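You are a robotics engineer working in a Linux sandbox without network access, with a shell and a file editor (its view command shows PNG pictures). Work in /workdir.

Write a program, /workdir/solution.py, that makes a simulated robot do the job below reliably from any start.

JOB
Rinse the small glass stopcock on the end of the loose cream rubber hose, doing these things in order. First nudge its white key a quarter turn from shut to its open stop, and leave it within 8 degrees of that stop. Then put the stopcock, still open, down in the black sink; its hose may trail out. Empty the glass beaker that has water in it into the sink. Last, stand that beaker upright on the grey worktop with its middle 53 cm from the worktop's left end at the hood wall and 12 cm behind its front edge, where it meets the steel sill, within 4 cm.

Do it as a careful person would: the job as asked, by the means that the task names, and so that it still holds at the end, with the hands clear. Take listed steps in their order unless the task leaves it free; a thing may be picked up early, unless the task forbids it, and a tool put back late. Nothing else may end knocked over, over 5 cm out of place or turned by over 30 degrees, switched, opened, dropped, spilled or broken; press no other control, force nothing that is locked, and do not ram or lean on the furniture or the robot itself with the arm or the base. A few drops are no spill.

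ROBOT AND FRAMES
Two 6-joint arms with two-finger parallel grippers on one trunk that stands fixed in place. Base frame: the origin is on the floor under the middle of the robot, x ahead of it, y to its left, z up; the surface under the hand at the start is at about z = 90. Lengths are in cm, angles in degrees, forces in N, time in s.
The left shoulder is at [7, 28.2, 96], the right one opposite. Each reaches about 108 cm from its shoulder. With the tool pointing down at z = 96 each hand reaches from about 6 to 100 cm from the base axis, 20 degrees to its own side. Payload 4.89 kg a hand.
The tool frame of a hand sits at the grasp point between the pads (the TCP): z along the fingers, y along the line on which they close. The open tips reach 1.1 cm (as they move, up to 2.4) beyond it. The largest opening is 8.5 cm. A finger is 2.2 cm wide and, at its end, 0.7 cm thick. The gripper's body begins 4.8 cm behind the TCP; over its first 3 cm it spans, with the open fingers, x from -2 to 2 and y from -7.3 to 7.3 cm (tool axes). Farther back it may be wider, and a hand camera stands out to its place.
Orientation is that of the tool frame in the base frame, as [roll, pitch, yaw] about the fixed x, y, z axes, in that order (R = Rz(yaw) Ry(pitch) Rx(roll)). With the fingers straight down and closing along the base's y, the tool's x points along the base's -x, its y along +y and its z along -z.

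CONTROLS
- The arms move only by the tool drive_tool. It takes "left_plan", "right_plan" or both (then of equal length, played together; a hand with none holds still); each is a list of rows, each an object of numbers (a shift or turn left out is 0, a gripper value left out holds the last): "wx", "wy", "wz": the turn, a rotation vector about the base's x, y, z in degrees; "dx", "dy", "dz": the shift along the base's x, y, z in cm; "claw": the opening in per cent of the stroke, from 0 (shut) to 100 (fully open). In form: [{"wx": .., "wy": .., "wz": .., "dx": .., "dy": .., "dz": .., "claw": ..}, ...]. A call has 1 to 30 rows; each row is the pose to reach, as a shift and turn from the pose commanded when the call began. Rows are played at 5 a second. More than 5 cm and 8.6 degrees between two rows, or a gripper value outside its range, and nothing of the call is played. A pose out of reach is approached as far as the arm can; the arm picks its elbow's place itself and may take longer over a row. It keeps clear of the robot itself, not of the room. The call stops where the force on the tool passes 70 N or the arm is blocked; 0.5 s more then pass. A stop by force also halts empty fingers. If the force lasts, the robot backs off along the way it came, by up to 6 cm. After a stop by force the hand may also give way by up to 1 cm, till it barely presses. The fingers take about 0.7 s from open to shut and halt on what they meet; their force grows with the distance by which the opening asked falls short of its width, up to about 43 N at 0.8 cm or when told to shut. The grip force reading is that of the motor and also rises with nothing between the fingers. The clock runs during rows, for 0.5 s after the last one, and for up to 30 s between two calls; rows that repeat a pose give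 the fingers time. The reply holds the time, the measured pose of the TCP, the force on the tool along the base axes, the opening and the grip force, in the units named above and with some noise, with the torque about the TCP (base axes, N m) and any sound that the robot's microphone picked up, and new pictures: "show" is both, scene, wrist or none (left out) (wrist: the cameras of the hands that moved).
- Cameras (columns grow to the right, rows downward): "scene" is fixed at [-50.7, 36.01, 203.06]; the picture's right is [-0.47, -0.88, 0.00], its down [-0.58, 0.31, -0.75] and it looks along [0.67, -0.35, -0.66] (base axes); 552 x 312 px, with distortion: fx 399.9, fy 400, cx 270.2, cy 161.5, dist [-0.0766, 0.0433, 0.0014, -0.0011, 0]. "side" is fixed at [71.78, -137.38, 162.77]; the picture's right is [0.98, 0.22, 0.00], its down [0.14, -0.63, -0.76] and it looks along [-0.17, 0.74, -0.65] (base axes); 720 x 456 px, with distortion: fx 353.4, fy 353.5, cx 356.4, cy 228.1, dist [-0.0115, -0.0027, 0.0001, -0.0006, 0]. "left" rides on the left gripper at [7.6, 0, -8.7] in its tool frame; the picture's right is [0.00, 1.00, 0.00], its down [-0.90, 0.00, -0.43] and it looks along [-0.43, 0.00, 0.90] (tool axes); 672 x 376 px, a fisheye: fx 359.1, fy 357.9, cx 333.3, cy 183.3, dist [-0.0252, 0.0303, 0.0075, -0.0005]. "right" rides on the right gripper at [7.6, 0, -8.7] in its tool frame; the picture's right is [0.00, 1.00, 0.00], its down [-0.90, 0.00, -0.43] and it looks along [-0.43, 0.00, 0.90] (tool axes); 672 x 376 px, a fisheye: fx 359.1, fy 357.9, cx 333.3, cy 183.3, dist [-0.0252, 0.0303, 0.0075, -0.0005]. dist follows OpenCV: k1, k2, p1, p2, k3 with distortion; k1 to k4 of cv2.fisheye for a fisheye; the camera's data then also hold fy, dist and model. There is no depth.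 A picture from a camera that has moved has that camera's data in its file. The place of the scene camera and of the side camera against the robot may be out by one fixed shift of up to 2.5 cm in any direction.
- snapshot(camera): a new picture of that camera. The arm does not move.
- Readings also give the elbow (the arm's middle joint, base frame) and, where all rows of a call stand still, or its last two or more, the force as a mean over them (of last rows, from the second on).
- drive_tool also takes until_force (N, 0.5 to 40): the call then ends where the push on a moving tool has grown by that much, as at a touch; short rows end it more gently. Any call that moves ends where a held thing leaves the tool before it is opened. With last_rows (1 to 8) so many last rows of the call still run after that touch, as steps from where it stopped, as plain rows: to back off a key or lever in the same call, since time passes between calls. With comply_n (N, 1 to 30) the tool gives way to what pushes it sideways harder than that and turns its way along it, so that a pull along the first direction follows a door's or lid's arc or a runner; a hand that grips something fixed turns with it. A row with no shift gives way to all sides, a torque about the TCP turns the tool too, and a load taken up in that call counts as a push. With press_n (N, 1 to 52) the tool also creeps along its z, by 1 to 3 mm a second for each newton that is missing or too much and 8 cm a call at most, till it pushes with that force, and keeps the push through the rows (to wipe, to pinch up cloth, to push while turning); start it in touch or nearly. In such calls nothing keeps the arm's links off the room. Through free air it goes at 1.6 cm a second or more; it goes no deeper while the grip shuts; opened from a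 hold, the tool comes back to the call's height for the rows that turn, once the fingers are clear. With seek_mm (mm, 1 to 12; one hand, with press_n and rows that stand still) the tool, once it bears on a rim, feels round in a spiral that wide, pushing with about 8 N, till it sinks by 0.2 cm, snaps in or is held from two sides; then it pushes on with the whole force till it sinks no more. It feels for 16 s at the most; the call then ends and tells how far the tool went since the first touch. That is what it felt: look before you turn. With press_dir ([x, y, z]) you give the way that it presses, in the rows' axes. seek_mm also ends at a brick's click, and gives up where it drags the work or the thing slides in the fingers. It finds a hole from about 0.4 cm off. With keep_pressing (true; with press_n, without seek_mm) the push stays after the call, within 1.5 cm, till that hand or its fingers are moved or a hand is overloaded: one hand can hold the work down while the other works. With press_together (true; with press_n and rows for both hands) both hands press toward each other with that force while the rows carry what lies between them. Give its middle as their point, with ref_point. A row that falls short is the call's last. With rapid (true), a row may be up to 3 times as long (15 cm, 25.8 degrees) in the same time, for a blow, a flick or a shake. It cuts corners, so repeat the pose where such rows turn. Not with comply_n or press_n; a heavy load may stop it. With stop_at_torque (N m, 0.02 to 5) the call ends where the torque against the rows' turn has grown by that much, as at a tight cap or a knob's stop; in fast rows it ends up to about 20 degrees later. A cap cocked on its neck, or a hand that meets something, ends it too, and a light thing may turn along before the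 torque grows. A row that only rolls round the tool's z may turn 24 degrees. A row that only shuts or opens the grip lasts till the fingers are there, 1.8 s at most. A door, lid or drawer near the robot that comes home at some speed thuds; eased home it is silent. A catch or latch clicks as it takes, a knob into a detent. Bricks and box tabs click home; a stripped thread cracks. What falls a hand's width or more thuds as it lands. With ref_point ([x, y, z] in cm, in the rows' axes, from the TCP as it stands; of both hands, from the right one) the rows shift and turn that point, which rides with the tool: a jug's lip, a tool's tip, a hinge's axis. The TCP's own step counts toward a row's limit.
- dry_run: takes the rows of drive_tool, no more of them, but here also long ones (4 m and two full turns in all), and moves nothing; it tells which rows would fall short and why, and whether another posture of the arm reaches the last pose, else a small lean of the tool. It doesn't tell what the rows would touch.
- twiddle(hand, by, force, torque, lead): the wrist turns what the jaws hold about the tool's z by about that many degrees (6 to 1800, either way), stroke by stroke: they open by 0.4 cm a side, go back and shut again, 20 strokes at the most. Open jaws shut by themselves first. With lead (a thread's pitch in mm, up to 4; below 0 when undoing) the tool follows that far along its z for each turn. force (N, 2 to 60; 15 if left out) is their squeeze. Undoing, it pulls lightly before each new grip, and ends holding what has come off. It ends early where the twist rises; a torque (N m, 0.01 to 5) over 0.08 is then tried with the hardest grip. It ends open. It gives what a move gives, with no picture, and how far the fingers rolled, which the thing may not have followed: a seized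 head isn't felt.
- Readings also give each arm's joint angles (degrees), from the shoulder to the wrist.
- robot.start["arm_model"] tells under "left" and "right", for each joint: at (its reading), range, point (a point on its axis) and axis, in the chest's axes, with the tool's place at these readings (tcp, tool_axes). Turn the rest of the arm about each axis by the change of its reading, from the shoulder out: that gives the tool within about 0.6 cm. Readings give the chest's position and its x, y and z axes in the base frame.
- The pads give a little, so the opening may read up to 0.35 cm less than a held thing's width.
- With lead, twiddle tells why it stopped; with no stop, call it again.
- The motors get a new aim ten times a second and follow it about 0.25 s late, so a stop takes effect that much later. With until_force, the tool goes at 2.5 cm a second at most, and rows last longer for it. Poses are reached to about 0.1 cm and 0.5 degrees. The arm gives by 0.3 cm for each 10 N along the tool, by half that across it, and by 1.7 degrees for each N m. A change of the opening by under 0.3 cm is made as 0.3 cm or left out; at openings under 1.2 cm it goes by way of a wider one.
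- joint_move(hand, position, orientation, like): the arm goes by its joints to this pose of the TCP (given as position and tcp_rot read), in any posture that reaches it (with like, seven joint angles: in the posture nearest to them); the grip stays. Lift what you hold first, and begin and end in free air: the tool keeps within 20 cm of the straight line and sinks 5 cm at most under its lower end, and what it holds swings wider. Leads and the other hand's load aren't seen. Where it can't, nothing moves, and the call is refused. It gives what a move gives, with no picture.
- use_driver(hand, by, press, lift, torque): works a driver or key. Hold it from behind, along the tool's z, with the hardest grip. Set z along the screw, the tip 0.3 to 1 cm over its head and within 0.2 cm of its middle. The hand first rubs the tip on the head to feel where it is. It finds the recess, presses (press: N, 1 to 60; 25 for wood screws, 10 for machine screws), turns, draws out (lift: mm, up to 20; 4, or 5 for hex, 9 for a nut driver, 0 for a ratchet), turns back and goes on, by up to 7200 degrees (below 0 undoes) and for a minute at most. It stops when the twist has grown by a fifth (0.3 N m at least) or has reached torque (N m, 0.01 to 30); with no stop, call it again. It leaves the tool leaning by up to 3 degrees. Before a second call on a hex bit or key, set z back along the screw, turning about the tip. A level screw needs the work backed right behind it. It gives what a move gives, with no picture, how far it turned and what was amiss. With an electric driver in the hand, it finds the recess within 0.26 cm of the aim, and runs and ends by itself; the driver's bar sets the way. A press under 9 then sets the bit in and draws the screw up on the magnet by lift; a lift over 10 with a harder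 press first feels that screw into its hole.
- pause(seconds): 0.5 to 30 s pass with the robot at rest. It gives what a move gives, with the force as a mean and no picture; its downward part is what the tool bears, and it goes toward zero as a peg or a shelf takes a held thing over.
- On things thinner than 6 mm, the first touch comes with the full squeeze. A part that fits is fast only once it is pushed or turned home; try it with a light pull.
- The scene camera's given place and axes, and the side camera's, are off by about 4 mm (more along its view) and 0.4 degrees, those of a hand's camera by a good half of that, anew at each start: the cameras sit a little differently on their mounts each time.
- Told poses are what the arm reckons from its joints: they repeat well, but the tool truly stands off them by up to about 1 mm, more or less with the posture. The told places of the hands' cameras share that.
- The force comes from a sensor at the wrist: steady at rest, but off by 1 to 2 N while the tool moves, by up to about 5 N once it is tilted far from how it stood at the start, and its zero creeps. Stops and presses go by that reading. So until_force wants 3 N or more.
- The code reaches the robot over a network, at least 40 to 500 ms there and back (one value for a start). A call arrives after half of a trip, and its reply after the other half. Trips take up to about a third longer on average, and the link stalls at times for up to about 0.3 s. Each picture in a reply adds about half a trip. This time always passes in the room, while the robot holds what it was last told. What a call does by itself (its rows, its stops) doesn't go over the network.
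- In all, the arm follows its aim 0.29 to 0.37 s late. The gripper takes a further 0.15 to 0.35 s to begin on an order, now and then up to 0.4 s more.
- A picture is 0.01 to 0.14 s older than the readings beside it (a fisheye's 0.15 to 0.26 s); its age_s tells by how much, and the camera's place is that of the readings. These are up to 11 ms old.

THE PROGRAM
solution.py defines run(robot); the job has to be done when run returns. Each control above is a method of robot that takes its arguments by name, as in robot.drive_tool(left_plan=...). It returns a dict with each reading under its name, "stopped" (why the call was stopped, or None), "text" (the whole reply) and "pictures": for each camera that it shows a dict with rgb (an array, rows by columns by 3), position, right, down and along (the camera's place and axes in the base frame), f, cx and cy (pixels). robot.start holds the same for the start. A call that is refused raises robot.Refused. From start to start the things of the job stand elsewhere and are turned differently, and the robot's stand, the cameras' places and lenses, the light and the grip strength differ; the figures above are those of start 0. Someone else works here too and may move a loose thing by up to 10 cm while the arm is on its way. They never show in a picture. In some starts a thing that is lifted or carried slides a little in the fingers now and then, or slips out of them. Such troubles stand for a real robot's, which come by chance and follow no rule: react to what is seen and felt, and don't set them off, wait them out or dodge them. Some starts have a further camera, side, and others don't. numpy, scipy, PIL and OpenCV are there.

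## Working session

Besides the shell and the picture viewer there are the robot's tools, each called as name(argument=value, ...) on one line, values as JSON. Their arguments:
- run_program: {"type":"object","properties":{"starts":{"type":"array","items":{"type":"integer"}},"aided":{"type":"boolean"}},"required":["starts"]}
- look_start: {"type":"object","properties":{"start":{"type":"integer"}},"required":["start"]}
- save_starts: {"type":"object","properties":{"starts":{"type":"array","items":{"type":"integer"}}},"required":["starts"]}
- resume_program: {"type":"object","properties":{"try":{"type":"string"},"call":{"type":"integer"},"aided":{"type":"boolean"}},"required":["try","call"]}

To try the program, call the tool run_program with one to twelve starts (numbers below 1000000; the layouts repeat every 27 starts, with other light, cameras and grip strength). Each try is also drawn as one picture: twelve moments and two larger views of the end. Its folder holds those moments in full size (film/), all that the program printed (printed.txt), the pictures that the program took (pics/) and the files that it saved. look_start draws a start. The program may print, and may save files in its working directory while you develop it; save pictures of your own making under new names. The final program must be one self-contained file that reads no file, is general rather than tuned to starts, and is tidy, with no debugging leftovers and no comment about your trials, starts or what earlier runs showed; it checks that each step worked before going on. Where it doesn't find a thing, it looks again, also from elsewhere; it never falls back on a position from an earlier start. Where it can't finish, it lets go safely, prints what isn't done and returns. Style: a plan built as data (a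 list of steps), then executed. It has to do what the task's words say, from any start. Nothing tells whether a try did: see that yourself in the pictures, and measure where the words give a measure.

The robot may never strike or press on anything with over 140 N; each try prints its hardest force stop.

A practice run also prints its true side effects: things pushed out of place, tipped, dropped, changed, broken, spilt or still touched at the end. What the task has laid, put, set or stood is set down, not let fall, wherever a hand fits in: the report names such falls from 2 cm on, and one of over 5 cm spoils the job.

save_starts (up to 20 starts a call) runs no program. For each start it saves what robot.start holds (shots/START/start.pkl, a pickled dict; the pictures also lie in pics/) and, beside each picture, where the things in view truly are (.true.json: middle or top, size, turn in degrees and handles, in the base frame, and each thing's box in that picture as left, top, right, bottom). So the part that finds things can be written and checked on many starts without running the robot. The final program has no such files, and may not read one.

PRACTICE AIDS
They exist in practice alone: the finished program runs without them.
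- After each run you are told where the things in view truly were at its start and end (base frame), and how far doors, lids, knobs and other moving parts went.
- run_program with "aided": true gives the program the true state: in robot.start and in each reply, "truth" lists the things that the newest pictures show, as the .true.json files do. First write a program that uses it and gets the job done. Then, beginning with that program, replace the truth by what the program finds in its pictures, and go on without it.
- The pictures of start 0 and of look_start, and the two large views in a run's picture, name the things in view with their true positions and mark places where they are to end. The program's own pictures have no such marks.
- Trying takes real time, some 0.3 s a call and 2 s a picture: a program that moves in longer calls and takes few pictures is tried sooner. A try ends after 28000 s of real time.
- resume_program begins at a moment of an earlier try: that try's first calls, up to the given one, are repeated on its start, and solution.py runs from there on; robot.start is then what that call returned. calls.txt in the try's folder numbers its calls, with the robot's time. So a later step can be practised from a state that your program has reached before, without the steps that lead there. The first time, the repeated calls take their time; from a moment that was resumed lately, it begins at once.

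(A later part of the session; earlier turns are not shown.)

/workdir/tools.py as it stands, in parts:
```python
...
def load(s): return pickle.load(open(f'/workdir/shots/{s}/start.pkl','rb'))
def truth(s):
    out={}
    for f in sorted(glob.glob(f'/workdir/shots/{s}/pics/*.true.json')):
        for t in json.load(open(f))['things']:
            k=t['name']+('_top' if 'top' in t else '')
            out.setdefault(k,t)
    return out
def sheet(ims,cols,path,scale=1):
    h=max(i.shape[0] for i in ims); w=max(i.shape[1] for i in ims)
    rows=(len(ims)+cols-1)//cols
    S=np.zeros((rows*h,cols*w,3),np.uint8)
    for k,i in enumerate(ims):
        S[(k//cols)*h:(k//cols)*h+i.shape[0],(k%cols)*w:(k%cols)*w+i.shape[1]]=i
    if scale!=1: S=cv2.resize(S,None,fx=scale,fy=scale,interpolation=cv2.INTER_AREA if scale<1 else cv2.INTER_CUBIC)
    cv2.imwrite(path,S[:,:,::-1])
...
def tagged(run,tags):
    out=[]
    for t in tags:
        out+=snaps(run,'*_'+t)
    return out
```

```bash
cd /workdir; cat src/d_arm.py src/e_plan.py src/x_dev.py e3.py e4.py
```

```text
# ---------------------------------------------------------------- moving

class Arm(Linkage):
    """One arm: its commanded pose, its readings and its moves."""

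    def __init__(self, robot, name):
        super().__init__(robot.start["arm_model"][name], vec(*robot.start["chest position"]))
        self.robot, self.name, self.reply = robot, name, robot.start
        self.flipped = self.read("joint angles")[5] < 0
        self.position, self.rot = self.measured()

    def read(self, what):
        return np.array(self.reply[f"{self.name}_{what}"], float)

    def measured(self):
        return self.read("position"), Rotation.from_euler("xyz", self.read("tcp_rot"), degrees=True).as_matrix()

    def spheres(self):
        return self.shape(self.position, self.rot, hand_shape(float(self.read("opening"))), self.flipped, strict=False)

    def line(self, start, end, step=4.0, swing=7.0):
        """Poses from start to end, eased at both ends; the wrist rolls the way that its joint allows."""
        (p0, r0), (p1, r1) = start, end
        roll0, roll1 = self.roll(p0, r0, self.flipped), self.roll(p1, r1, self.flipped)
        shares = np.linspace(0, 1, 41)
        places = p0 + shares[:, None] * (p1 - p0)
        rots = [self.oriented(p, unit(r0[:, 2] + s * (r1[:, 2] - r0[:, 2])), roll0 + s * (roll1 - roll0), self.flipped)
                for s, p in zip(shares, places)]
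        rots = Rotation.from_matrix(rots)
        turns = np.degrees((rots[1:] * rots[:-1].inv()).magnitude())
        effort = np.r_[0, np.cumsum(np.maximum(turns / swing, norm(p1 - p0) / 40 / step) + 1e-6)]
        count = math.ceil(effort[-1]) + (2 if effort[-1] > 2 else 0)
        pace = np.minimum(1, np.minimum(np.arange(1, count + 1), np.arange(count, 0, -1)) / 2.5)
        marks = np.interp(np.cumsum(pace) / pace.sum() * effort[-1], effort, shares)
        return list(zip(p0 + marks[:, None] * (p1 - p0), Slerp(shares, rots)(marks).as_matrix()))

    def play(self, poses, opening=None, **options):
        """Run through poses; returns why the arm stopped short, or None."""
        for first in range(0, len(poses), 22):
            part, rows = poses[first:first + 22], []
            for position, rot in part:
                values = np.r_[position - self.position, turn_vector(rot @ self.rot.T)]
                rows.append(dict(zip(("dx", "dy", "dz", "wx", "wy", "wz"), map(float, values))))
                if opening is not None:
                    rows[-1]["claw"] = min(100.0, 100 * opening / STROKE)
            self.reply = self.robot.drive_tool(**{f"{self.name}_plan": rows}, **options)
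            self.position, self.rot = part[-1]
            position, rot = self.measured()
            astray = norm(position - self.position) > 1.0 or norm(turn_vector(rot @ self.rot.T)) > 4
            if self.reply["stopped"] or astray:
                self.position, self.rot = position, rot
                return self.reply["stopped"] or "fell short"
        return None

    def move(self, position, rot=None, step=4.0, swing=7.0, **options):
        end = (np.asarray(position, float), self.rot if rot is None else rot)
        return self.play(self.line((self.position, self.rot), end, step, swing), **options)

    def grip(self, opening):
        self.play([(self.position, self.rot)], opening)
        return float(self.read("opening"))


# ---------------------------------------------------------------- choosing poses

class Stopcock:
    """The collar's middle, the heading from the collar to the key, and the key's pivot."""

    def __init__(self, collar, yaw):
        self.collar, self.yaw = collar, yaw
        self.along = heading(yaw)
        self.key = collar + KEY_TO_COLLAR * self.along


def collar_grasp(stopcock, pitch, lean, reverse):
    """The tool's pose with its pads round the collar and its lowest corner just over the worktop."""
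    rot = tool(stopcock.yaw, pitch, lean, reverse)
    corner = FINGER_HALF_WIDTH * abs(rot[2, 0]) + 2.2 * abs(rot[2, 1])
    beyond = (stopcock.collar[2] - TOP - 0.2 - corner) / -rot[2, 2]
    return stopcock.collar + (beyond - TIP) * rot[:, 2], rot


def nudging_rot(stopcock, quarter, tilt, toward):
    return turn(heading(stopcock.yaw + toward + 90), tilt) @ tool(stopcock.yaw + 35 + 90 * quarter)


def nudging_position(pivot, yaw, rot, angle, radius):
    """Where the tool stands when a corner of its shut fingers lies behind the key's wing at this angle."""
    corners = np.array([(x * FINGER_HALF_WIDTH, y * FINGER_THICKNESS, TIP) for x in (-1, 1) for y in (-1, 1)]) @ rot.T
    corner = corners[np.argmin(corners @ heading(yaw + 80))] - 0.3 * rot[:, 2]
    wing = yaw + 90 + angle
    return level(pivot, KEY_TOP - 0.3) + radius * heading(wing) + KEY_HALF_WIDTH * heading(wing - 90) - corner


def plan_key_turn(arms, hood, stopcock, beaker):
    """The roomiest way for one hand to hold the collar while the other nudges the key."""
    holds, nudges = {arm: [] for arm in arms}, {arm: [] for arm in arms}
    holding_hand, nudging_hand = hand_shape(3.0), hand_shape(0.0)
    for arm in arms:
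        for choice in itertools.product((5, 15, 25, 35, 45), (0, 10, -10, 20, -20), (False, True)):
            spheres = arm.shape(*collar_grasp(stopcock, *choice), holding_hand)
            if spheres is not None:
                cost = 0.04 * abs(choice[1]) + 0.02 * choice[0]
                holds[arm].append((hood.clearance(spheres, beaker), cost, choice, spheres))
        for quarter, (tilt, toward) in itertools.product(range(4), [(0, 0), *itertools.product((10, 20), range(0, 360, 45))]):
            rot = nudging_rot(stopcock, quarter, tilt, toward)
            spheres = arm.shape(nudging_position(stopcock.key, stopcock.yaw, rot, 70, 1.0), rot, nudging_hand)
            if spheres is not None:
                nudges[arm].append((hood.clearance(spheres, beaker) - 0.7, 0.04 * tilt, (quarter, tilt, toward), spheres))
    best = (-np.inf,)
    for holder, nudger in (arms, arms[::-1]):
        for hold, nudge in itertools.product(holds[holder], nudges[nudger]):
            room, cost = min(hold[0], nudge[0], 2.5), hold[1] + nudge[1]
            if room > 0 and 2 * room - cost > best[0]:
                g = gap_between(hold[3], nudge[3])
                room = min(room, g - 1.0)
                if 2 * room - cost > best[0]:
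                    best = (2 * room - cost, holder, hold[2], nudger, nudge[2], (round(hold[0],1),round(nudge[0],1),round(g,1)))
    return best


def plan_laying(arm, hood, held):
    """The roomiest tool pose that lays the stopcock on the sink's floor with its hose toward the front.

    held gives the stopcock's collar and its axes in the tool frame.
    """
    collar, axes = held
    reverse = axes[0, 0] > 0
    hand, best = hand_shape(3.0), (-np.inf,)
    for yaw, pitch, lean in itertools.product(range(-45, 46, 15), (-10, 0, 10, 20), (0, 10, 20)):
        rot = tool(hood.yaw + yaw, pitch, lean, reverse)
        along, _, up = (rot @ axes).T
        dip = -math.degrees(math.asin(along[2]))
        if not -3 < dip < 22:
            continue
        cost = 0.01 * abs(yaw + 10) + 0.02 * math.degrees(math.acos(min(1, up[2])))
        height = TOP - SINK_DEPTH + 1.1 - KEY_TO_COLLAR * min(along[2], 0)
        for back, left in itertools.product((-2, 0, 2, 3.5), range(-2, 5)):
            place = hood.at(back, left, height)
            end = hood.local(place + (KEY_TO_COLLAR + 1) * along)
            position = place - rot @ collar
            spheres = arm.shape(position, rot, hand) if abs(end[0]) < 11.5 and abs(end[1]) < 8.5 else None
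            if spheres is not None:
                room = min(hood.clearance(spheres), 2.5)
                if room - cost > best[0]:
                    best = (room - cost, position, rot, (room, yaw, pitch, lean, back, left, dip))
    return best


import pickle
def log(*a):
    with open('log.txt','a') as f: print(*a,file=f)
class Dev:
    def __init__(s, robot):
        s.robot=robot; s.n=0; s.known={}
        s.left, s.right = s.arms = [Arm(robot,h) for h in ('left','right')]
        s.note(robot.start)
        s.hood=Hood(vec(*s.known['cup sink_top']['top']),0,33,15)
    def note(s, rep):
        for t in rep.get('truth') or []: s.known[t['name']+('_top' if 'top' in t else '')]=t
    def snap(s, arm, tag=''):
        name = arm if isinstance(arm,str) else arm.name
        rep=s.robot.snapshot(camera=name); s.note(rep); s.n+=1
        pickle.dump(dict(pic=rep['pictures'][name],truth=rep.get('truth'),known=dict(s.known),name=name,poses={a.name:(a.position,a.rot,float(a.read('opening'))) for a in s.arms}),open(f'snap_{s.n:02d}_{tag}.pkl','wb'))
    def stopcock(s):
        y=s.known['glass stopcock']['yaw']
        return Stopcock(level(s.known['stopcock key']['pivot'],COLLAR_Z)+6.8*heading(y),y+180)
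    def beaker(s): return vec(*s.known['tall beaker']['centre'])
    def say(s, arm, tag=''):
        s.note(arm.reply); k=s.known['stopcock key']; g=s.known['glass stopcock']
        log(tag,'t',arm.reply['time_s'],arm.name,arm.read('position'),'F',arm.read('wrist_force'),'o',arm.read('opening'),'key',k['pivot'],k['now'],'body',g['centre'],g['yaw'],g['tilt'],arm.reply['stopped'] or '')
    def travel(s, arm, position, rot, beaker=None, opening=None, **kw):
        other=s.right if arm is s.left else s.left
        o=other.spheres(); hand=hand_shape(float(arm.read('opening')) if opening is None else opening)
        start=(arm.position,arm.rot); end=(position,rot)
        best=(-99,None)
        home=unit(level(arm.base-position))
        high=max(start[0][2],position[2],TOP+22)
        vias=[[]]+[[(level(position,h)+d*home+e*arm.side*Y,rot)] for h in (high,high+10,high+22) for d in (0,12) for e in (0,14)]
        vias+=[[(level(start[0],high),rot)]+v for v in vias]
        for via in vias:
            pts=[start]+via+[end]; poses=[q for a,b in zip(pts,pts[1:]) for q in arm.line(a,b)]
            room=9
            for q in poses[1::2]:
                sp=arm.shape(*q,hand,arm.flipped)
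                room=min(room,-9 if sp is None else min(s.hood.clearance(sp,beaker),gap_between(sp,o)-1))
                if room<=best[0]: break
            if room>best[0]: best=(room,poses,len(via))
            if room>1.5: break
        why=arm.play(best[1],opening,**kw)
        log('travel',arm.name,position.round(1),'room %.1f'%best[0],'vias',best[2],'rows',len(best[1]),why or '')
        return why
    def open_key(d):
        sc=d.stopcock(); bk=d.beaker(); hood=d.hood
        _,holder,hc,nudger,nc,gaps=plan_key_turn(d.arms,hood,sc,bk); print(holder.name,hc,nc,gaps)
        park={d.left:hood.at(-26,-12,122),d.right:hood.at(-28,-78,120)}
        d.travel(nudger,park[nudger],tool(0),bk,0)
        p,R=collar_grasp(sc,*hc)
        d.travel(holder,p+6*Z,R,bk,3.2); d.snap(holder,'hold_hover')
        holder.move(p,step=1.5,until_force=8); d.say(holder,'down')
        holder.grip(0); d.say(holder,'grip')
        R=nudging_rot(sc,*nc); sc=d.stopcock()
        at=lambda a,r: nudging_position(sc.key,sc.yaw,R,a,r)
        d.travel(nudger,at(0,.7)+.6*sc.along+6*Z,R,bk,0); d.snap(nudger,'nudge_hover'); d.say(nudger)
        nudger.move(at(0,.7)+.7*sc.along,step=1.2,until_force=5); d.say(nudger,'down')
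        nudger.play([(at(a,.7+.3*(max(a,0)/90)**2),R) for a in range(-6,91,8)],until_force=6); d.say(nudger,90)
        v=heading(sc.yaw-90); p=nudger.position
        nudger.play([(p+v*.05*i,R) for i in range(1,9)],until_force=4.5); d.say(nudger,'last')
        d.snap(nudger,'nudged')
        nudger.move(nudger.position-.6*v); nudger.move(nudger.position+5*Z); d.say(nudger,'up'); d.snap(nudger,'check')
        d.travel(nudger,park[nudger],tool(0),bk)
        holder.grip(3.2); holder.move(holder.position+6*Z); d.snap(holder,'released'); d.say(holder,'end')
        return holder,park
    def carry(d):
        arm=d.left; hood=d.hood; sc=d.stopcock(); bk=d.beaker()
        d.travel(d.right,hood.at(-28,-78,120),tool(0),bk)
        best=(-9,)
        for c in itertools.product((0,10,20),(20,10,0,-10,-20),(False,True)):
            sp=arm.shape(*collar_grasp(sc,*c),hand_shape(3.2))
            if sp is not None:
                v=min(hood.clearance(sp,bk),2)-.02*abs(c[0]-10)-.02*abs(c[1]-10)-.004*abs(arm.roll(*collar_grasp(sc,*c)))-.3*c[2]
                if v>best[0]: best=(v,c)
        p,R=collar_grasp(sc,*best[1]); log('grasp',best)
        d.travel(arm,p+6*Z,R,bk,3.2); d.snap(arm,'carry_hover')
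        arm.move(p,step=1.5,until_force=8); arm.grip(0); d.say(arm,'grip'); d.snap(arm,'gripped')
        held=(R.T@(sc.collar-p),R.T@turn(Z,sc.yaw))
        _,pp,RR,info=plan_laying(arm,hood,held); log('lay',info)
        z=136
        while arm.shape(level(p,z),R,hand_shape(2)) is None: z-=2
        arm.move(level(p,z),step=3); d.say(arm,'lifted'); d.snap(arm,'lifted'); d.snap('side','c1')
        w=hood.at(-30,hood.local(bk)[1]-20,136)
        Rv=tool(0,10,0,best[1][2]) if not best[1][2] else tool(20,10,0,True)
        arm.move(w,step=3); d.snap('side','c2')
        arm.move(w,RR,step=3,swing=6); d.snap('side','c3');d.snap(arm,'turned')
        arm.move(hood.at(-33,-3,134),step=3); d.snap('side','c4')
        arm.move(hood.at(-22,-1,118),step=3); d.snap('side','c5')
        arm.move(level(pp,100)-7*X,step=3); d.snap('side','c6');d.snap(arm,'over')
        arm.move(level(pp,92)-2*X,step=3)
        arm.move(pp+2*Z,step=2,until_force=15); d.say(arm,'in'); d.snap(arm,'in')
        arm.move(pp-.6*Z,step=.4,until_force=4); d.say(arm,'floor'); d.snap('scene','c7')
        arm.grip(3.2); d.say(arm,'released'); d.snap(arm,'released')
        arm.move(level(pp,92)-2*X,step=2); d.snap(arm,'out')
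        arm.move(level(pp,102)-9*X,step=3); d.snap(arm,'out2');d.say(arm,'out')
        d.travel(arm,hood.at(-26,-10,125),tool(0),bk); d.snap(arm,'after'); d.snap('side','c8'); d.say(arm,'end')
    def weigh(d,arm,tag):
        arm.reply=d.robot.pause(seconds=1.5); d.note(arm.reply); b=d.known['tall beaker']
        log(tag,'t',arm.reply['time_s'],arm.read('position'),'F',arm.read('wrist_force'),'M',arm.read('moment'),'o',arm.read('opening'),arm.read('finger_force'),{k:v for k,v in b.items() if k not in('name','size','box')},[l for l in arm.reply['text'].splitlines() if 'sound' in l or 'hear' in l])
    def pour(d):
        arm=d.right; hood=d.hood; bk=d.beaker()
        az=50; dip=10
        side=lambda az: tool(az,90-dip,0,True)
        p=hood.at(-24,-58,118); R=side(az)
        arm.reply=d.robot.joint_move(hand='right',position=[float(v) for v in p],orientation=[float(v) for v in Rotation.from_matrix(R).as_euler('xyz',degrees=True)],like=[45,0,0,110,20,-90,0])
        log(arm.reply['text'])
        arm.position,arm.rot=arm.measured(); arm.flipped=arm.read('joint angles')[5]<0; log('roll',arm.roll(arm.position,arm.rot,arm.flipped))
        d.snap('side','p0'); d.snap(arm,'far')
        g=level(bk,96.8)
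        arm.move(g-14*heading(az)+10*Z,R,opening=8.5); d.snap(arm,'b1')
        arm.move(g-10*heading(az)+1*Z,R); d.snap(arm,'b2')
        arm.move(g-6*heading(az),R,step=2); d.snap(arm,'b3'); d.weigh(arm,'empty')
        arm.move(g,step=1,until_force=5); d.snap(arm,'b4')
        arm.grip(0); d.weigh(arm,'gripped')
        arm.move(g+8*Z,step=1.5); d.weigh(arm,'lifted'); d.snap(arm,'b5')
        target=hood.at(1,0,0); way=heading(az+90)
        def pose(t):
            Q=turn(-heading(az),t); lip=Q@(4.3*Z+4.2*way)
            return level(target-2*way-lip,105),Q@R
        arm.move(*pose(0),step=2); d.snap(arm,'b6')
        for a,b in ((0,40),(40,60),(60,80),(80,100),(100,125)):
            log(arm.play([pose(t) for t in np.arange(a+2.5,b+.1,2.5)])); d.weigh(arm,b)
            if b in (60,100): d.snap(arm,'t%d'%b); d.snap('side','p%d'%b)
        arm.play([pose(t) for t in np.arange(120,-.1,-5)]); d.weigh(arm,'back'); d.snap(arm,'b7')
        arm.move(level(hood.goal,105),step=3)
        arm.move(level(hood.goal,98),step=2)
        log(arm.move(level(hood.goal,96),step=.3,until_force=4)); d.weigh(arm,'down')
        arm.grip(8.5); arm.move(arm.position-9*heading(az),step=1.5); d.snap(arm,'b8'); arm.move(arm.position+12*Z-3*heading(az)); d.snap(arm,'b9'); d.weigh(arm,'end')
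def run(robot):
    d=Dev(robot); d.open_key(); d.carry()
def run(robot):
    d=Dev(robot); d.pour()
```

```bash
cd /workdir; cat tools.py v1.py t1.py t2.py; ls runs* tries* 2>/dev/null | head -30
```

```text
import pickle, json, glob, numpy as np, cv2
def load(s): return pickle.load(open(f'/workdir/shots/{s}/start.pkl','rb'))
def truth(s):
    out={}
    for f in sorted(glob.glob(f'/workdir/shots/{s}/pics/*.true.json')):
        for t in json.load(open(f))['things']:
            k=t['name']+('_top' if 'top' in t else '')
            out.setdefault(k,t)
    return out
def sheet(ims,cols,path,scale=1):
    h=max(i.shape[0] for i in ims); w=max(i.shape[1] for i in ims)
    rows=(len(ims)+cols-1)//cols
    S=np.zeros((rows*h,cols*w,3),np.uint8)
    for k,i in enumerate(ims):
        S[(k//cols)*h:(k//cols)*h+i.shape[0],(k%cols)*w:(k%cols)*w+i.shape[1]]=i
    if scale!=1: S=cv2.resize(S,None,fx=scale,fy=scale,interpolation=cv2.INTER_AREA if scale<1 else cv2.INTER_CUBIC)
    cv2.imwrite(path,S[:,:,::-1])
def snaps(run,pat='*'):
    return [pickle.load(open(f,'rb')) for f in sorted(glob.glob(f'/workdir/runs/{run}*/snap_{pat}.pkl'))]
def grid(im,res,step=1,col=(255,0,0)):
    im=im.copy(); h,w=im.shape[:2]; o=im.copy()
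    for i in np.arange(-200,200,step):
        x=int(round(w/2+i/res-.5)); y=int(round(h/2+i/res-.5))
        c=(0,200,0) if i==0 else col
        if 0<=x<w: cv2.line(o,(x,0),(x,h),c,1); cv2.putText(im,'%g'%i,(x+1,10),0,.35,(255,255,0),1);cv2.putText(o,'%g'%i,(x+1,10),0,.35,(255,255,0),1)
        if 0<=y<h: cv2.line(o,(0,y),(w,y),c,1); cv2.putText(im,'%g'%i,(0,y-1),0,.35,(255,255,0),1);cv2.putText(o,'%g'%i,(0,y-1),0,.35,(255,255,0),1)
    return cv2.addWeighted(im,.7,o,.3,0)
def tagged(run,tags):
    out=[]
    for t in tags:
        out+=snaps(run,'*_'+t)
    return out
exec(''.join(open('src/'+f).read() for f in ('a_geom.py','c_cam.py')))
from tools import *
def sample(img,px):
    return ndimage.map_coordinates(img,[px[...,1],px[...,0]],order=1,mode='nearest')
def pad_edges(tip,half):
    pts=[];out=[]
    for side in (-1,1):
        for z in np.linspace(-1.6,-.3,8): pts.append((-1.1,side*half,tip+z)); out.append((-1,0,0))
        for x in np.linspace(-.8,.8,8): pts.append((x,side*half,tip)); out.append((0,0,1))
    return np.array(pts),np.array(out,float)
def calib(pic,p,R,tip,half):
    v=View(pic); grey=cv2.GaussianBlur(v.rgb.astype(np.float32).mean(2),(0,0),.8)
    pts,out=pad_edges(tip,half); P=p+pts@R.T; O=out@R.T
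    T=np.cross(O,R[:,1])
    px=v.pixel(P); t=v.pixel(P+.1*T)-px; n=np.stack([-t[:,1],t[:,0]],1); n/=np.linalg.norm(n,axis=1)[:,None]
    n*=np.sign(((v.pixel(P+.1*O)-px)*n).sum(1))[:,None]
    s=np.arange(-22,22.1,.25)
    prof=sample(grey,px[:,None]+s[None,:,None]*n[:,None])
    dark=np.percentile(prof,5,axis=1)[:,None]
    g=np.gradient(np.minimum(prof,dark+200),axis=1)
    first=np.argmax(prof>dark+35,axis=1)
    idx=np.arange(len(s))[None]
    g=np.where(abs(idx-first[:,None])<10,g,0); w=np.maximum(g-.6*g.max(1,keepdims=True),0)
    off=(w*s).sum(1)/(w.sum(1)+1e-6); good=(g.max(1)>2)&(first>4)
    J=np.stack([((v.pixel(P-.05*R[:,k])-px)*n).sum(1)/.05 for k in range(3)],1)
    r=optimize.least_squares(lambda c:np.r_[(J@c-off)[good],c/.3],np.zeros(3),loss='soft_l1',f_scale=.5)
    return r.x,np.median(abs((J@r.x-off)[good])),good.sum()
if __name__=='__main__':
  for tip,half in ((1.1,4.26),):
    C=[]
    for s in range(27):
        st=load(s)
        for h in ('right','left'):
            p=vec(*st[h+'_position']); R=Rotation.from_euler('xyz',st[h+'_tcp_rot'],degrees=True).as_matrix()
            c,res,n=calib(st['pictures'][h],p,R,tip,half); C.append(c)
            if s<9: print(s,h,c.round(2),round(res,2),n,((st['pictures'][h]['position']-p)@R).round(2))
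    print(np.mean(C,0),np.median(C,0),np.std(C,0))
exec(''.join(open('src/'+f).read() for f in ('a_geom.py','b_model.py','c_cam.py','d_arm.py','e_plan.py')))
from tools import *
import time,types
for s in range(27):
    st=load(s); t=truth(s); rb=types.SimpleNamespace(start=st)
    arms=[Arm(rb,h) for h in ('left','right')]
    hood=Hood(vec(*t['cup sink_top']['top']),0,33,15)
    t0=time.time(); y=t['glass stopcock']['yaw']
    sc=Stopcock(level(t['stopcock key']['pivot'],COLLAR_Z)+6.8*heading(y),y+180)
    b=plan_key_turn(arms,hood,sc,vec(*t['tall beaker']['centre']))
    print(s,y,round(b[0],2),b[1:] and (b[1].name,b[2],b[4],b[5]),round(time.time()-t0,1))
exec(open('t1.py').read().split('for s in range')[0])
hand=hand_shape(3.0)
for s in (1,25):
    st=load(s); t=truth(s); rb=types.SimpleNamespace(start=st); arm=Arm(rb,'left')
    hood=Hood(vec(*t['cup sink_top']['top']),0,33,15); print(s,hood.sink)
    for rev in (False,True):
      for yaw in (-90,-60,-45,-30,-15,0,15,30,45,60,90):
        res=[]
        for pitch,lean in itertools.product((-10,0,10,20),(-20,-10,0,10,20)):
            R=tool(yaw,pitch,lean,rev)
            for b,l in itertools.product(range(-6,5,2),range(-5,6,1)):
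                c=hood.at(b,l,76.8); p=c-1.7*R[:,2]
                k=hood.local(c+7.8*heading(yaw))
                if abs(k[0])>11.5 or abs(k[1])>8.5: continue
                sp=arm.shape(p,R,hand)
                if sp is None: continue
                sp[:,3]+=np.where(sp[:,2]<94,1.0,0)
                res.append((round(hood.clearance(sp),1),pitch,lean,b,l))
        res.sort(reverse=True)
        print(rev,yaw,res[:1],[r for r in res if r[2]==0][:1],[r for r in res if r[2]==10][:1])
    break
runs:
003_start20
004_start20
005_start0
005_start18
005_start20
006_start0
007_start0
```

View /workdir/start0/pics/000_side.png

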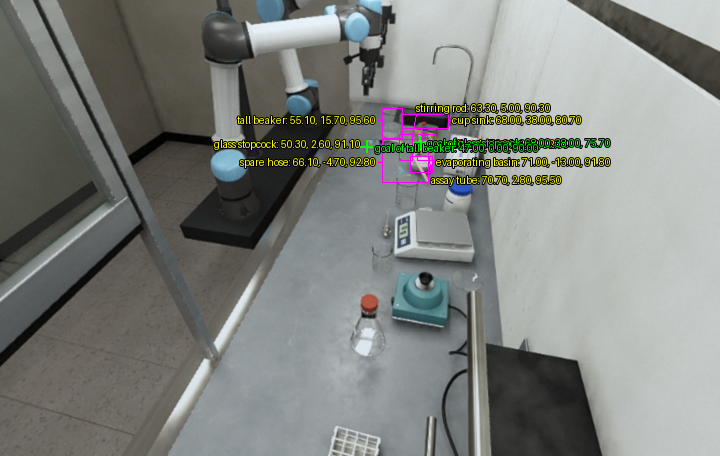

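```bash
cd /workdir; cat > /tmp/a.py <<'E'
from tools import *
ims=[]
for s in (0,1,2,3,4,5):
    st=load(s); ims+= [st['pictures']['left']['rgb'], st['pictures']['right']['rgb']]
    print(s, st['left_position'], st['right_position'], list(st['pictures']))
sheet(ims,3,'v/a.png')
for s in range(27):
    st=load(s); t=truth(s)
    print(s, st['left_position'], st['right_position'], t['cup sink_top']['top'], t['tall beaker']['centre'], t['glass stopcock']['centre'], t['glass stopcock']['yaw'],'side' in st['pictures'])
E
PYTHONPATH=. python /tmp/a.py; ls runs/006_start0 runs/007_start0 runs/005_start18
```

```text
runs/005_start18:
calls.txt
film
film.png
pics
printed.txt
snap_01_hold_hover.pkl
snap_02_nudge_hover.pkl
snap_03_nudged.pkl
snap_04_check.pkl
snap_05_released.pkl
solution.py

runs/006_start0:
calls.txt
film
film.png
log.txt
pics
printed.txt
snap_01_hold_hover.pkl
snap_02_nudge_hover.pkl
snap_03_nudged.pkl
snap_04_check.pkl
snap_05_released.pkl
snap_06_carry_hover.pkl
snap_07_gripped.pkl
snap_08_lifted.pkl
snap_09_c1.pkl
snap_10_c2.pkl
snap_11_c3.pkl
snap_12_turned.pkl
snap_13_c4.pkl
snap_14_c5.pkl
snap_15_c6.pkl
snap_16_over.pkl
snap_17_in.pkl
snap_18_c7.pkl
snap_19_released.pkl
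snap_20_out.pkl
snap_21_out2.pkl
snap_22_after.pkl
snap_23_c8.pkl
solution.py

runs/007_start0:
calls.txt
film
film.png
log.txt
pics
printed.txt
snap_01_p0.pkl
snap_02_far.pkl
snap_03_b1.pkl
snap_04_b2.pkl
snap_05_b3.pkl
snap_06_b4.pkl
snap_07_b5.pkl
snap_08_b6.pkl
snap_09_t60.pkl
snap_10_p60.pkl
snap_11_t100.pkl
snap_12_p100.pkl
snap_13_b7.pkl
snap_14_b8.pkl
snap_15_b9.pkl
solution.pyTraceback (most recent call last):
  File "/tmp/a.py", line 1, in <module>
    from tools import *
  File "/workdir/tools.py", line 1, in <module>
    import pickle, json, glob, numpy as np, cv2
ModuleNotFoundError: No module named 'cv2'
```

View /workdir/v/a.png

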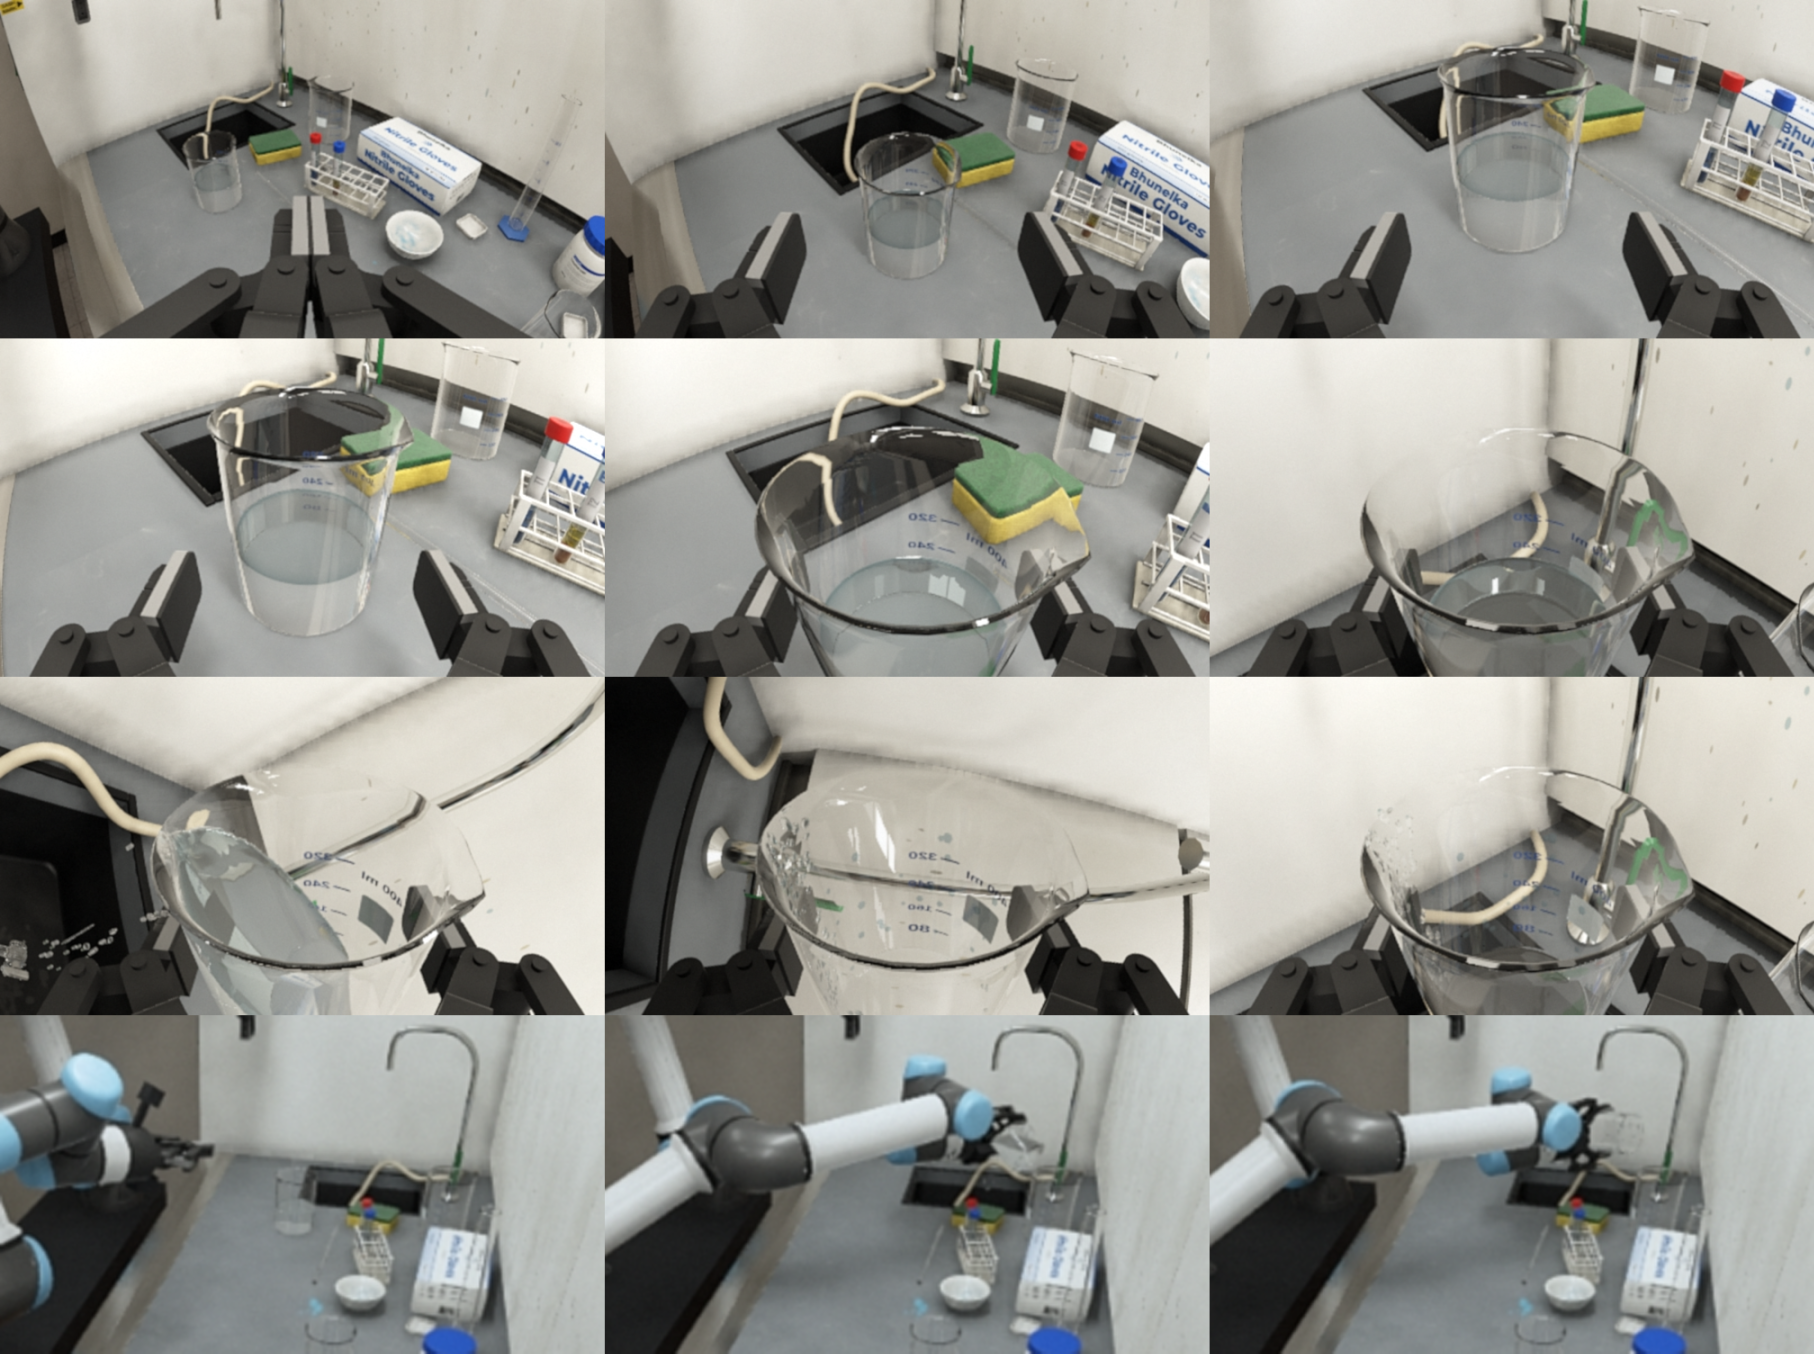

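```bash
cd /workdir; echo $PYTHONPATH; python - < /tmp/a.py
```

```text
0 [46.33, 31.57, 124.47] [47.37, -2.16, 116.25] ['scene', 'right', 'left', 'side']
1 [49.31, 26.71, 119.56] [46.75, -8.04, 117.8] ['scene', 'right', 'left', 'side']
2 [46.7, 30.95, 124.46] [46.72, -7.98, 116.82] ['scene', 'right', 'left', 'side']
3 [49.28, 26.81, 120.62] [38.3, -6.21, 120.0] ['scene', 'right', 'left', 'side']
4 [46.38, 31.43, 120.51] [38.41, -4.95, 124.11] ['scene', 'right', 'left', 'side']
5 [35.92, 30.94, 123.14] [38.24, -6.67, 121.14] ['scene', 'right', 'left', 'side']
0 [46.33, 31.57, 124.47] [47.37, -2.16, 116.25] [68.0, 38.0, 75.7] [55.1, 15.7, 95.6] [50.3, 2.6, 91.1] 55.0 True
1 [49.31, 26.71, 119.56] [46.75, -8.04, 117.8] [73.0, 33.0, 75.7] [58.1, 11.3, 95.6] [59.8, -7.9, 91.1] 93.0 True
2 [46.7, 30.95, 124.46] [46.72, -7.98, 116.82] [68.0, 38.0, 75.7] [52.3, 14.7, 95.6] [43.2, -5.0, 91.1] 171.0 True
3 [49.28, 26.81, 120.62] [38.3, -6.21, 120.0] [73.0, 38.0, 75.7] [59.0, 16.9, 95.6] [43.5, -18.8, 91.1] -37.0 True
4 [46.38, 31.43, 120.51] [38.41, -4.95, 124.11] [63.0, 38.0, 75.7] [43.6, 13.5, 95.6] [43.0, -2.5, 91.1] 22.0 True
5 [35.92, 30.94, 123.14] [38.24, -6.67, 121.14] [68.0, 38.0, 75.7] [55.6, 13.9, 95.6] [57.6, -6.5, 91.1] -82.0 True
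6 [47.65, 29.47, 119.98] [54.14, -14.7, 115.77] [63.0, 38.0, 75.7] [45.9, 11.2, 95.6] [50.6, -20.6, 91.1] -90.0 True
7 [43.5, 35.29, 116.94] [38.78, -0.59, 123.16] [68.0, 43.0, 75.7] [49.0, 18.3, 95.6] [53.9, 7.4, 91.1] -175.0 True
8 [50.17, 24.96, 122.19] [44.46, -16.53, 123.24] [73.0, 33.0, 75.7] [59.0, 8.7, 95.6] [57.6, -13.8, 91.1] -23.0 True
9 [42.04, 21.94, 124.7] [46.17, -10.83, 116.58] [68.0, 38.0, 75.7] [50.0, 13.0, 95.6] [54.6, -18.3, 91.1] 84.0 True
10 [34.41, 32.67, 117.68] [38.44, -5.62, 121.46] [68.0, 38.0, 75.7] [54.4, 14.8, 95.6] [56.3, 1.5, 91.1] -146.0 True
11 [48.91, 27.38, 115.75] [46.74, -8.03, 116.99] [73.0, 43.0, 75.7] [58.3, 19.2, 95.6] [50.1, -17.7, 91.1] 139.0 True
12 [34.92, 32.12, 123.11] [38.49, -5.26, 124.88] [68.0, 38.0, 75.7] [55.0, 13.1, 95.6] [44.6, 2.0, 91.1] 112.0 True
13 [44.63, 33.99, 116.13] [46.68, -8.63, 117.42] [73.0, 38.0, 75.7] [57.5, 16.5, 95.6] [57.4, -4.5, 91.1] -11.0 True
14 [53.46, 31.47, 122.8] [52.65, -19.25, 115.44] [68.0, 38.0, 75.7] [48.1, 14.7, 95.6] [51.7, -23.0, 91.1] 133.0 True
15 [46.6, 31.12, 121.22] [38.21, -6.89, 124.53] [68.0, 38.0, 75.7] [57.4, 17.5, 95.6] [57.2, -19.0, 91.1] -67.0 True
16 [40.15, 39.11, 119.14] [38.72, 2.09, 118.21] [68.0, 43.0, 75.7] [49.9, 19.7, 95.6] [50.2, 10.8, 91.1] 4.0 True
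17 [36.21, 30.63, 121.0] [38.89, -0.38, 123.84] [63.0, 38.0, 75.7] [50.3, 16.6, 95.6] [38.3, 2.7, 91.1] 175.0 True
18 [35.84, 31.0, 124.52] [46.95, -6.91, 115.04] [68.0, 38.0, 75.7] [56.9, 15.7, 95.6] [53.7, 3.1, 91.1] -15.0 True
19 [37.97, 28.41, 119.64] [37.74, -8.95, 124.01] [73.0, 33.0, 75.7] [53.3, 7.6, 95.6] [59.1, -5.2, 91.1] 96.0 True
20 [48.55, 28.03, 123.4] [46.8, -7.78, 118.79] [68.0, 38.0, 75.7] [50.0, 13.0, 95.6] [48.1, -12.9, 91.1] 121.0 True
21 [49.16, 26.92, 121.06] [47.0, -5.97, 117.58] [73.0, 38.0, 75.7] [56.4, 16.4, 95.6] [45.9, -12.1, 91.1] 155.0 True
22 [52.13, 20.58, 116.62] [43.56, -18.74, 123.93] [73.0, 33.0, 75.7] [54.9, 10.1, 95.6] [43.8, -22.7, 91.1] -177.0 True
23 [41.06, 38.15, 116.33] [38.49, -4.91, 121.49] [68.0, 43.0, 75.7] [50.5, 20.5, 95.6] [43.1, -1.1, 91.1] -144.0 True
24 [41.42, 23.13, 122.89] [46.27, -10.23, 119.38] [73.0, 33.0, 75.7] [57.0, 8.6, 95.6] [52.8, -11.9, 91.1] -61.0 True
25 [50.18, 40.35, 118.2] [38.83, -1.45, 120.65] [63.0, 43.0, 75.7] [44.0, 16.7, 95.6] [41.2, -0.2, 91.1] 54.0 True
26 [45.83, 32.27, 124.87] [46.81, -7.81, 114.69] [63.0, 43.0, 75.7] [52.4, 20.2, 95.6] [46.1, -12.1, 91.1] 74.0 True
```

View /workdir/v/a.png

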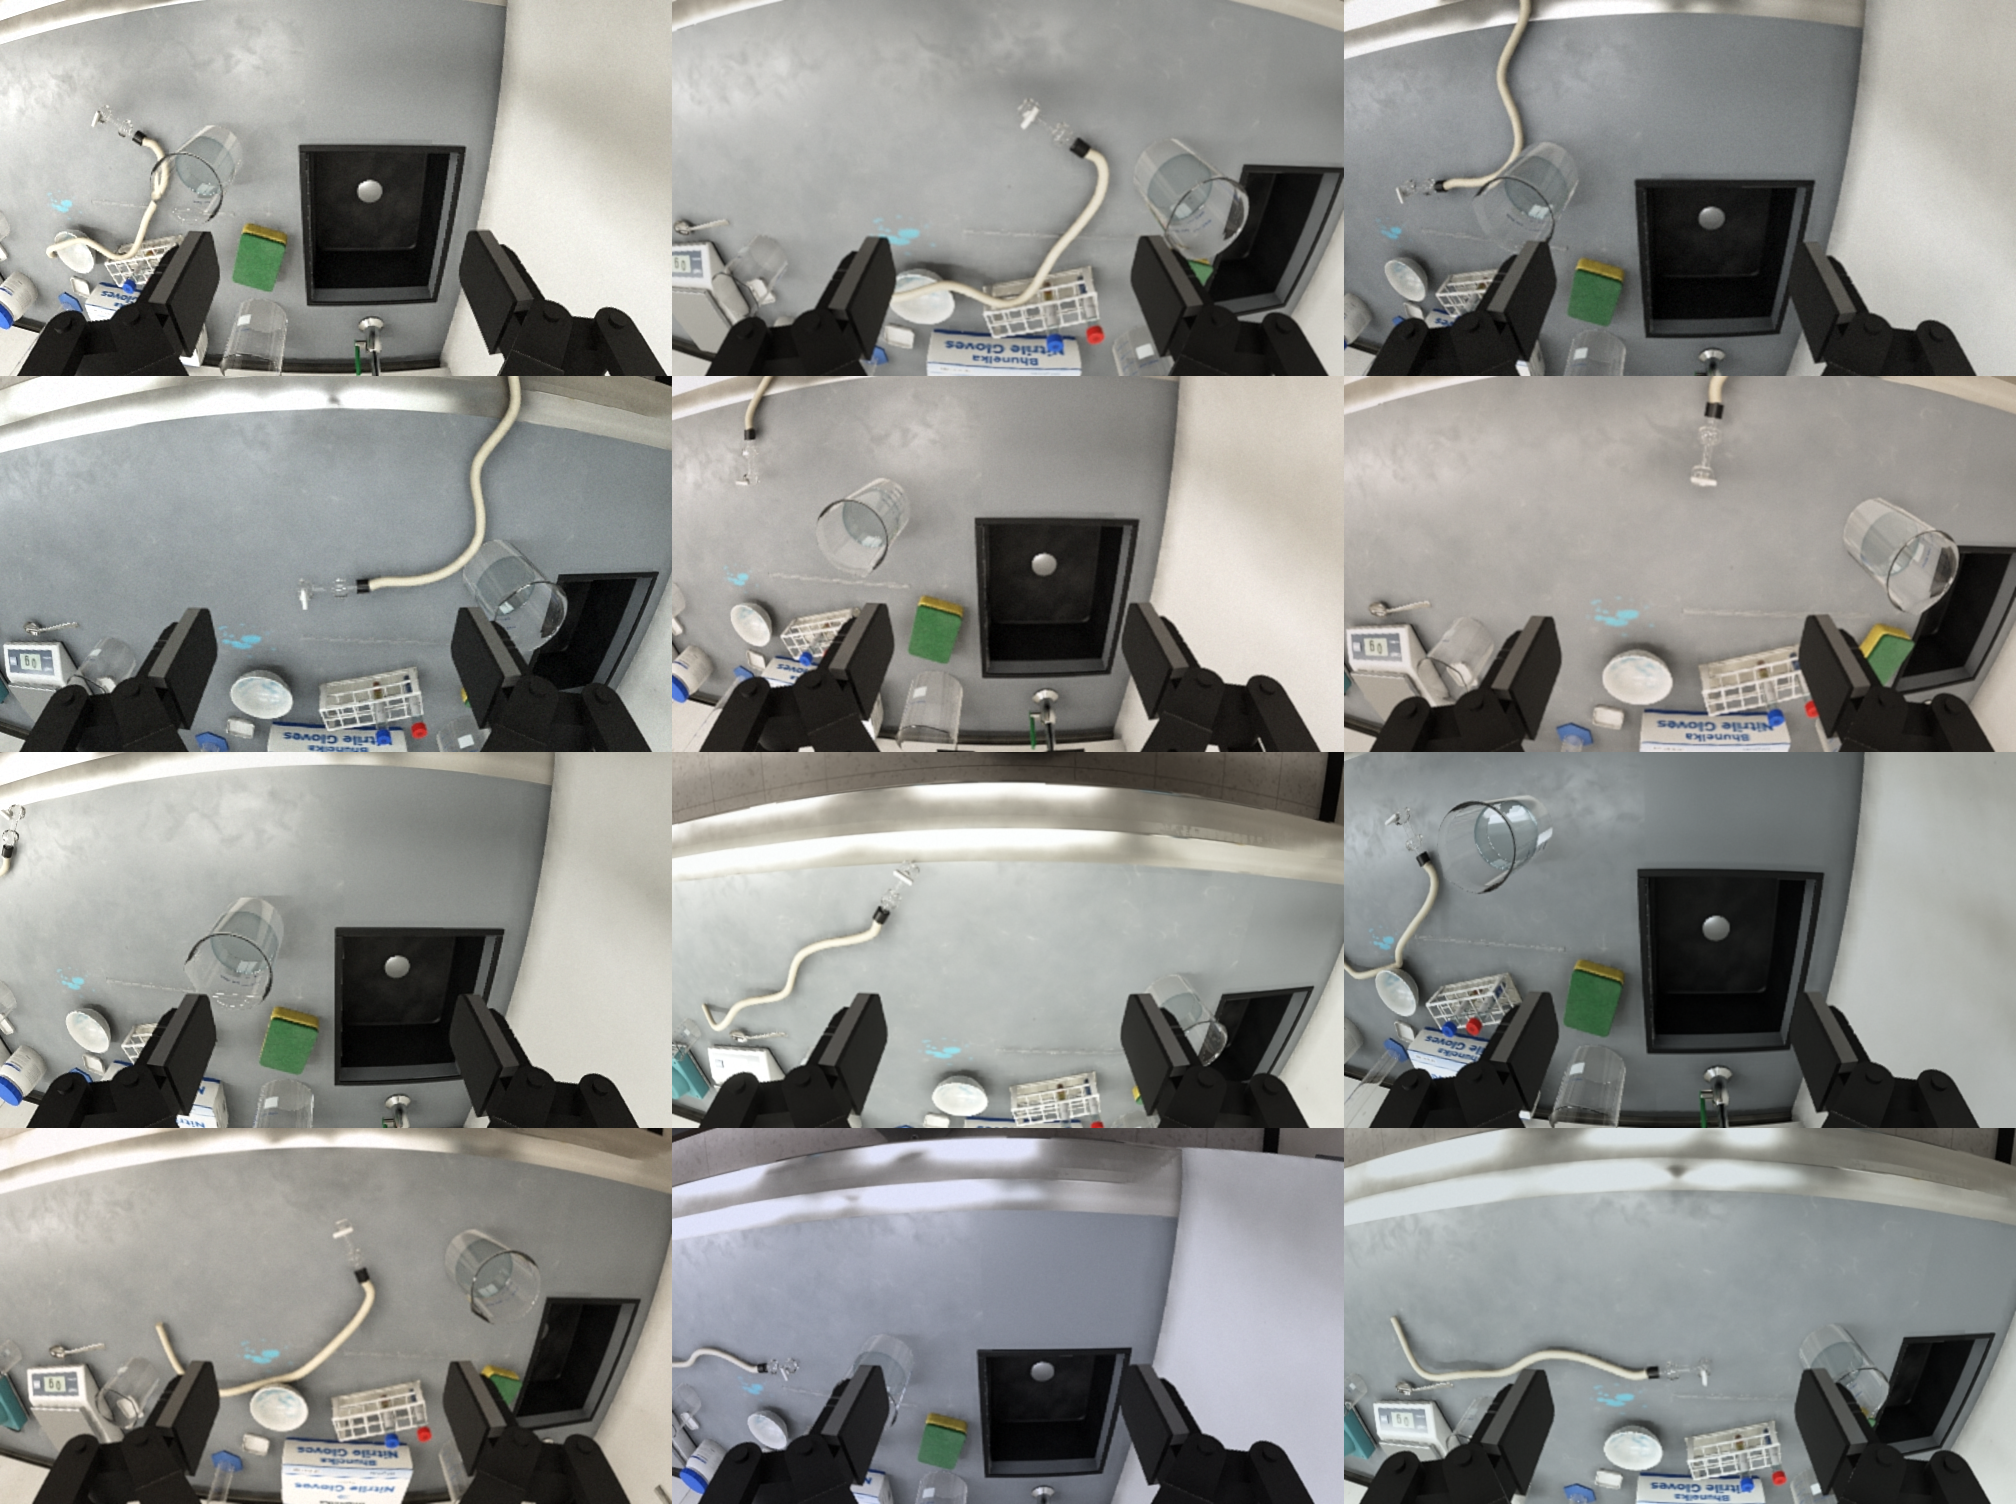

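```bash
cd /workdir; cat > /tmp/a.py <<'E'
from tools import *
ims=[]
for r in ('005_start0','005_start18','005_start20'):
    for s in tagged(r,['hold_hover','nudge_hover','check']): ims.append(s['pic']['rgb'])
for s in tagged('006_start0',['carry_hover','gripped','lifted','in','out','after']): ims.append(s['pic']['rgb'])
sheet(ims,3,'v/a.png')
E
python - < /tmp/a.py
```

```text
(no output)
```

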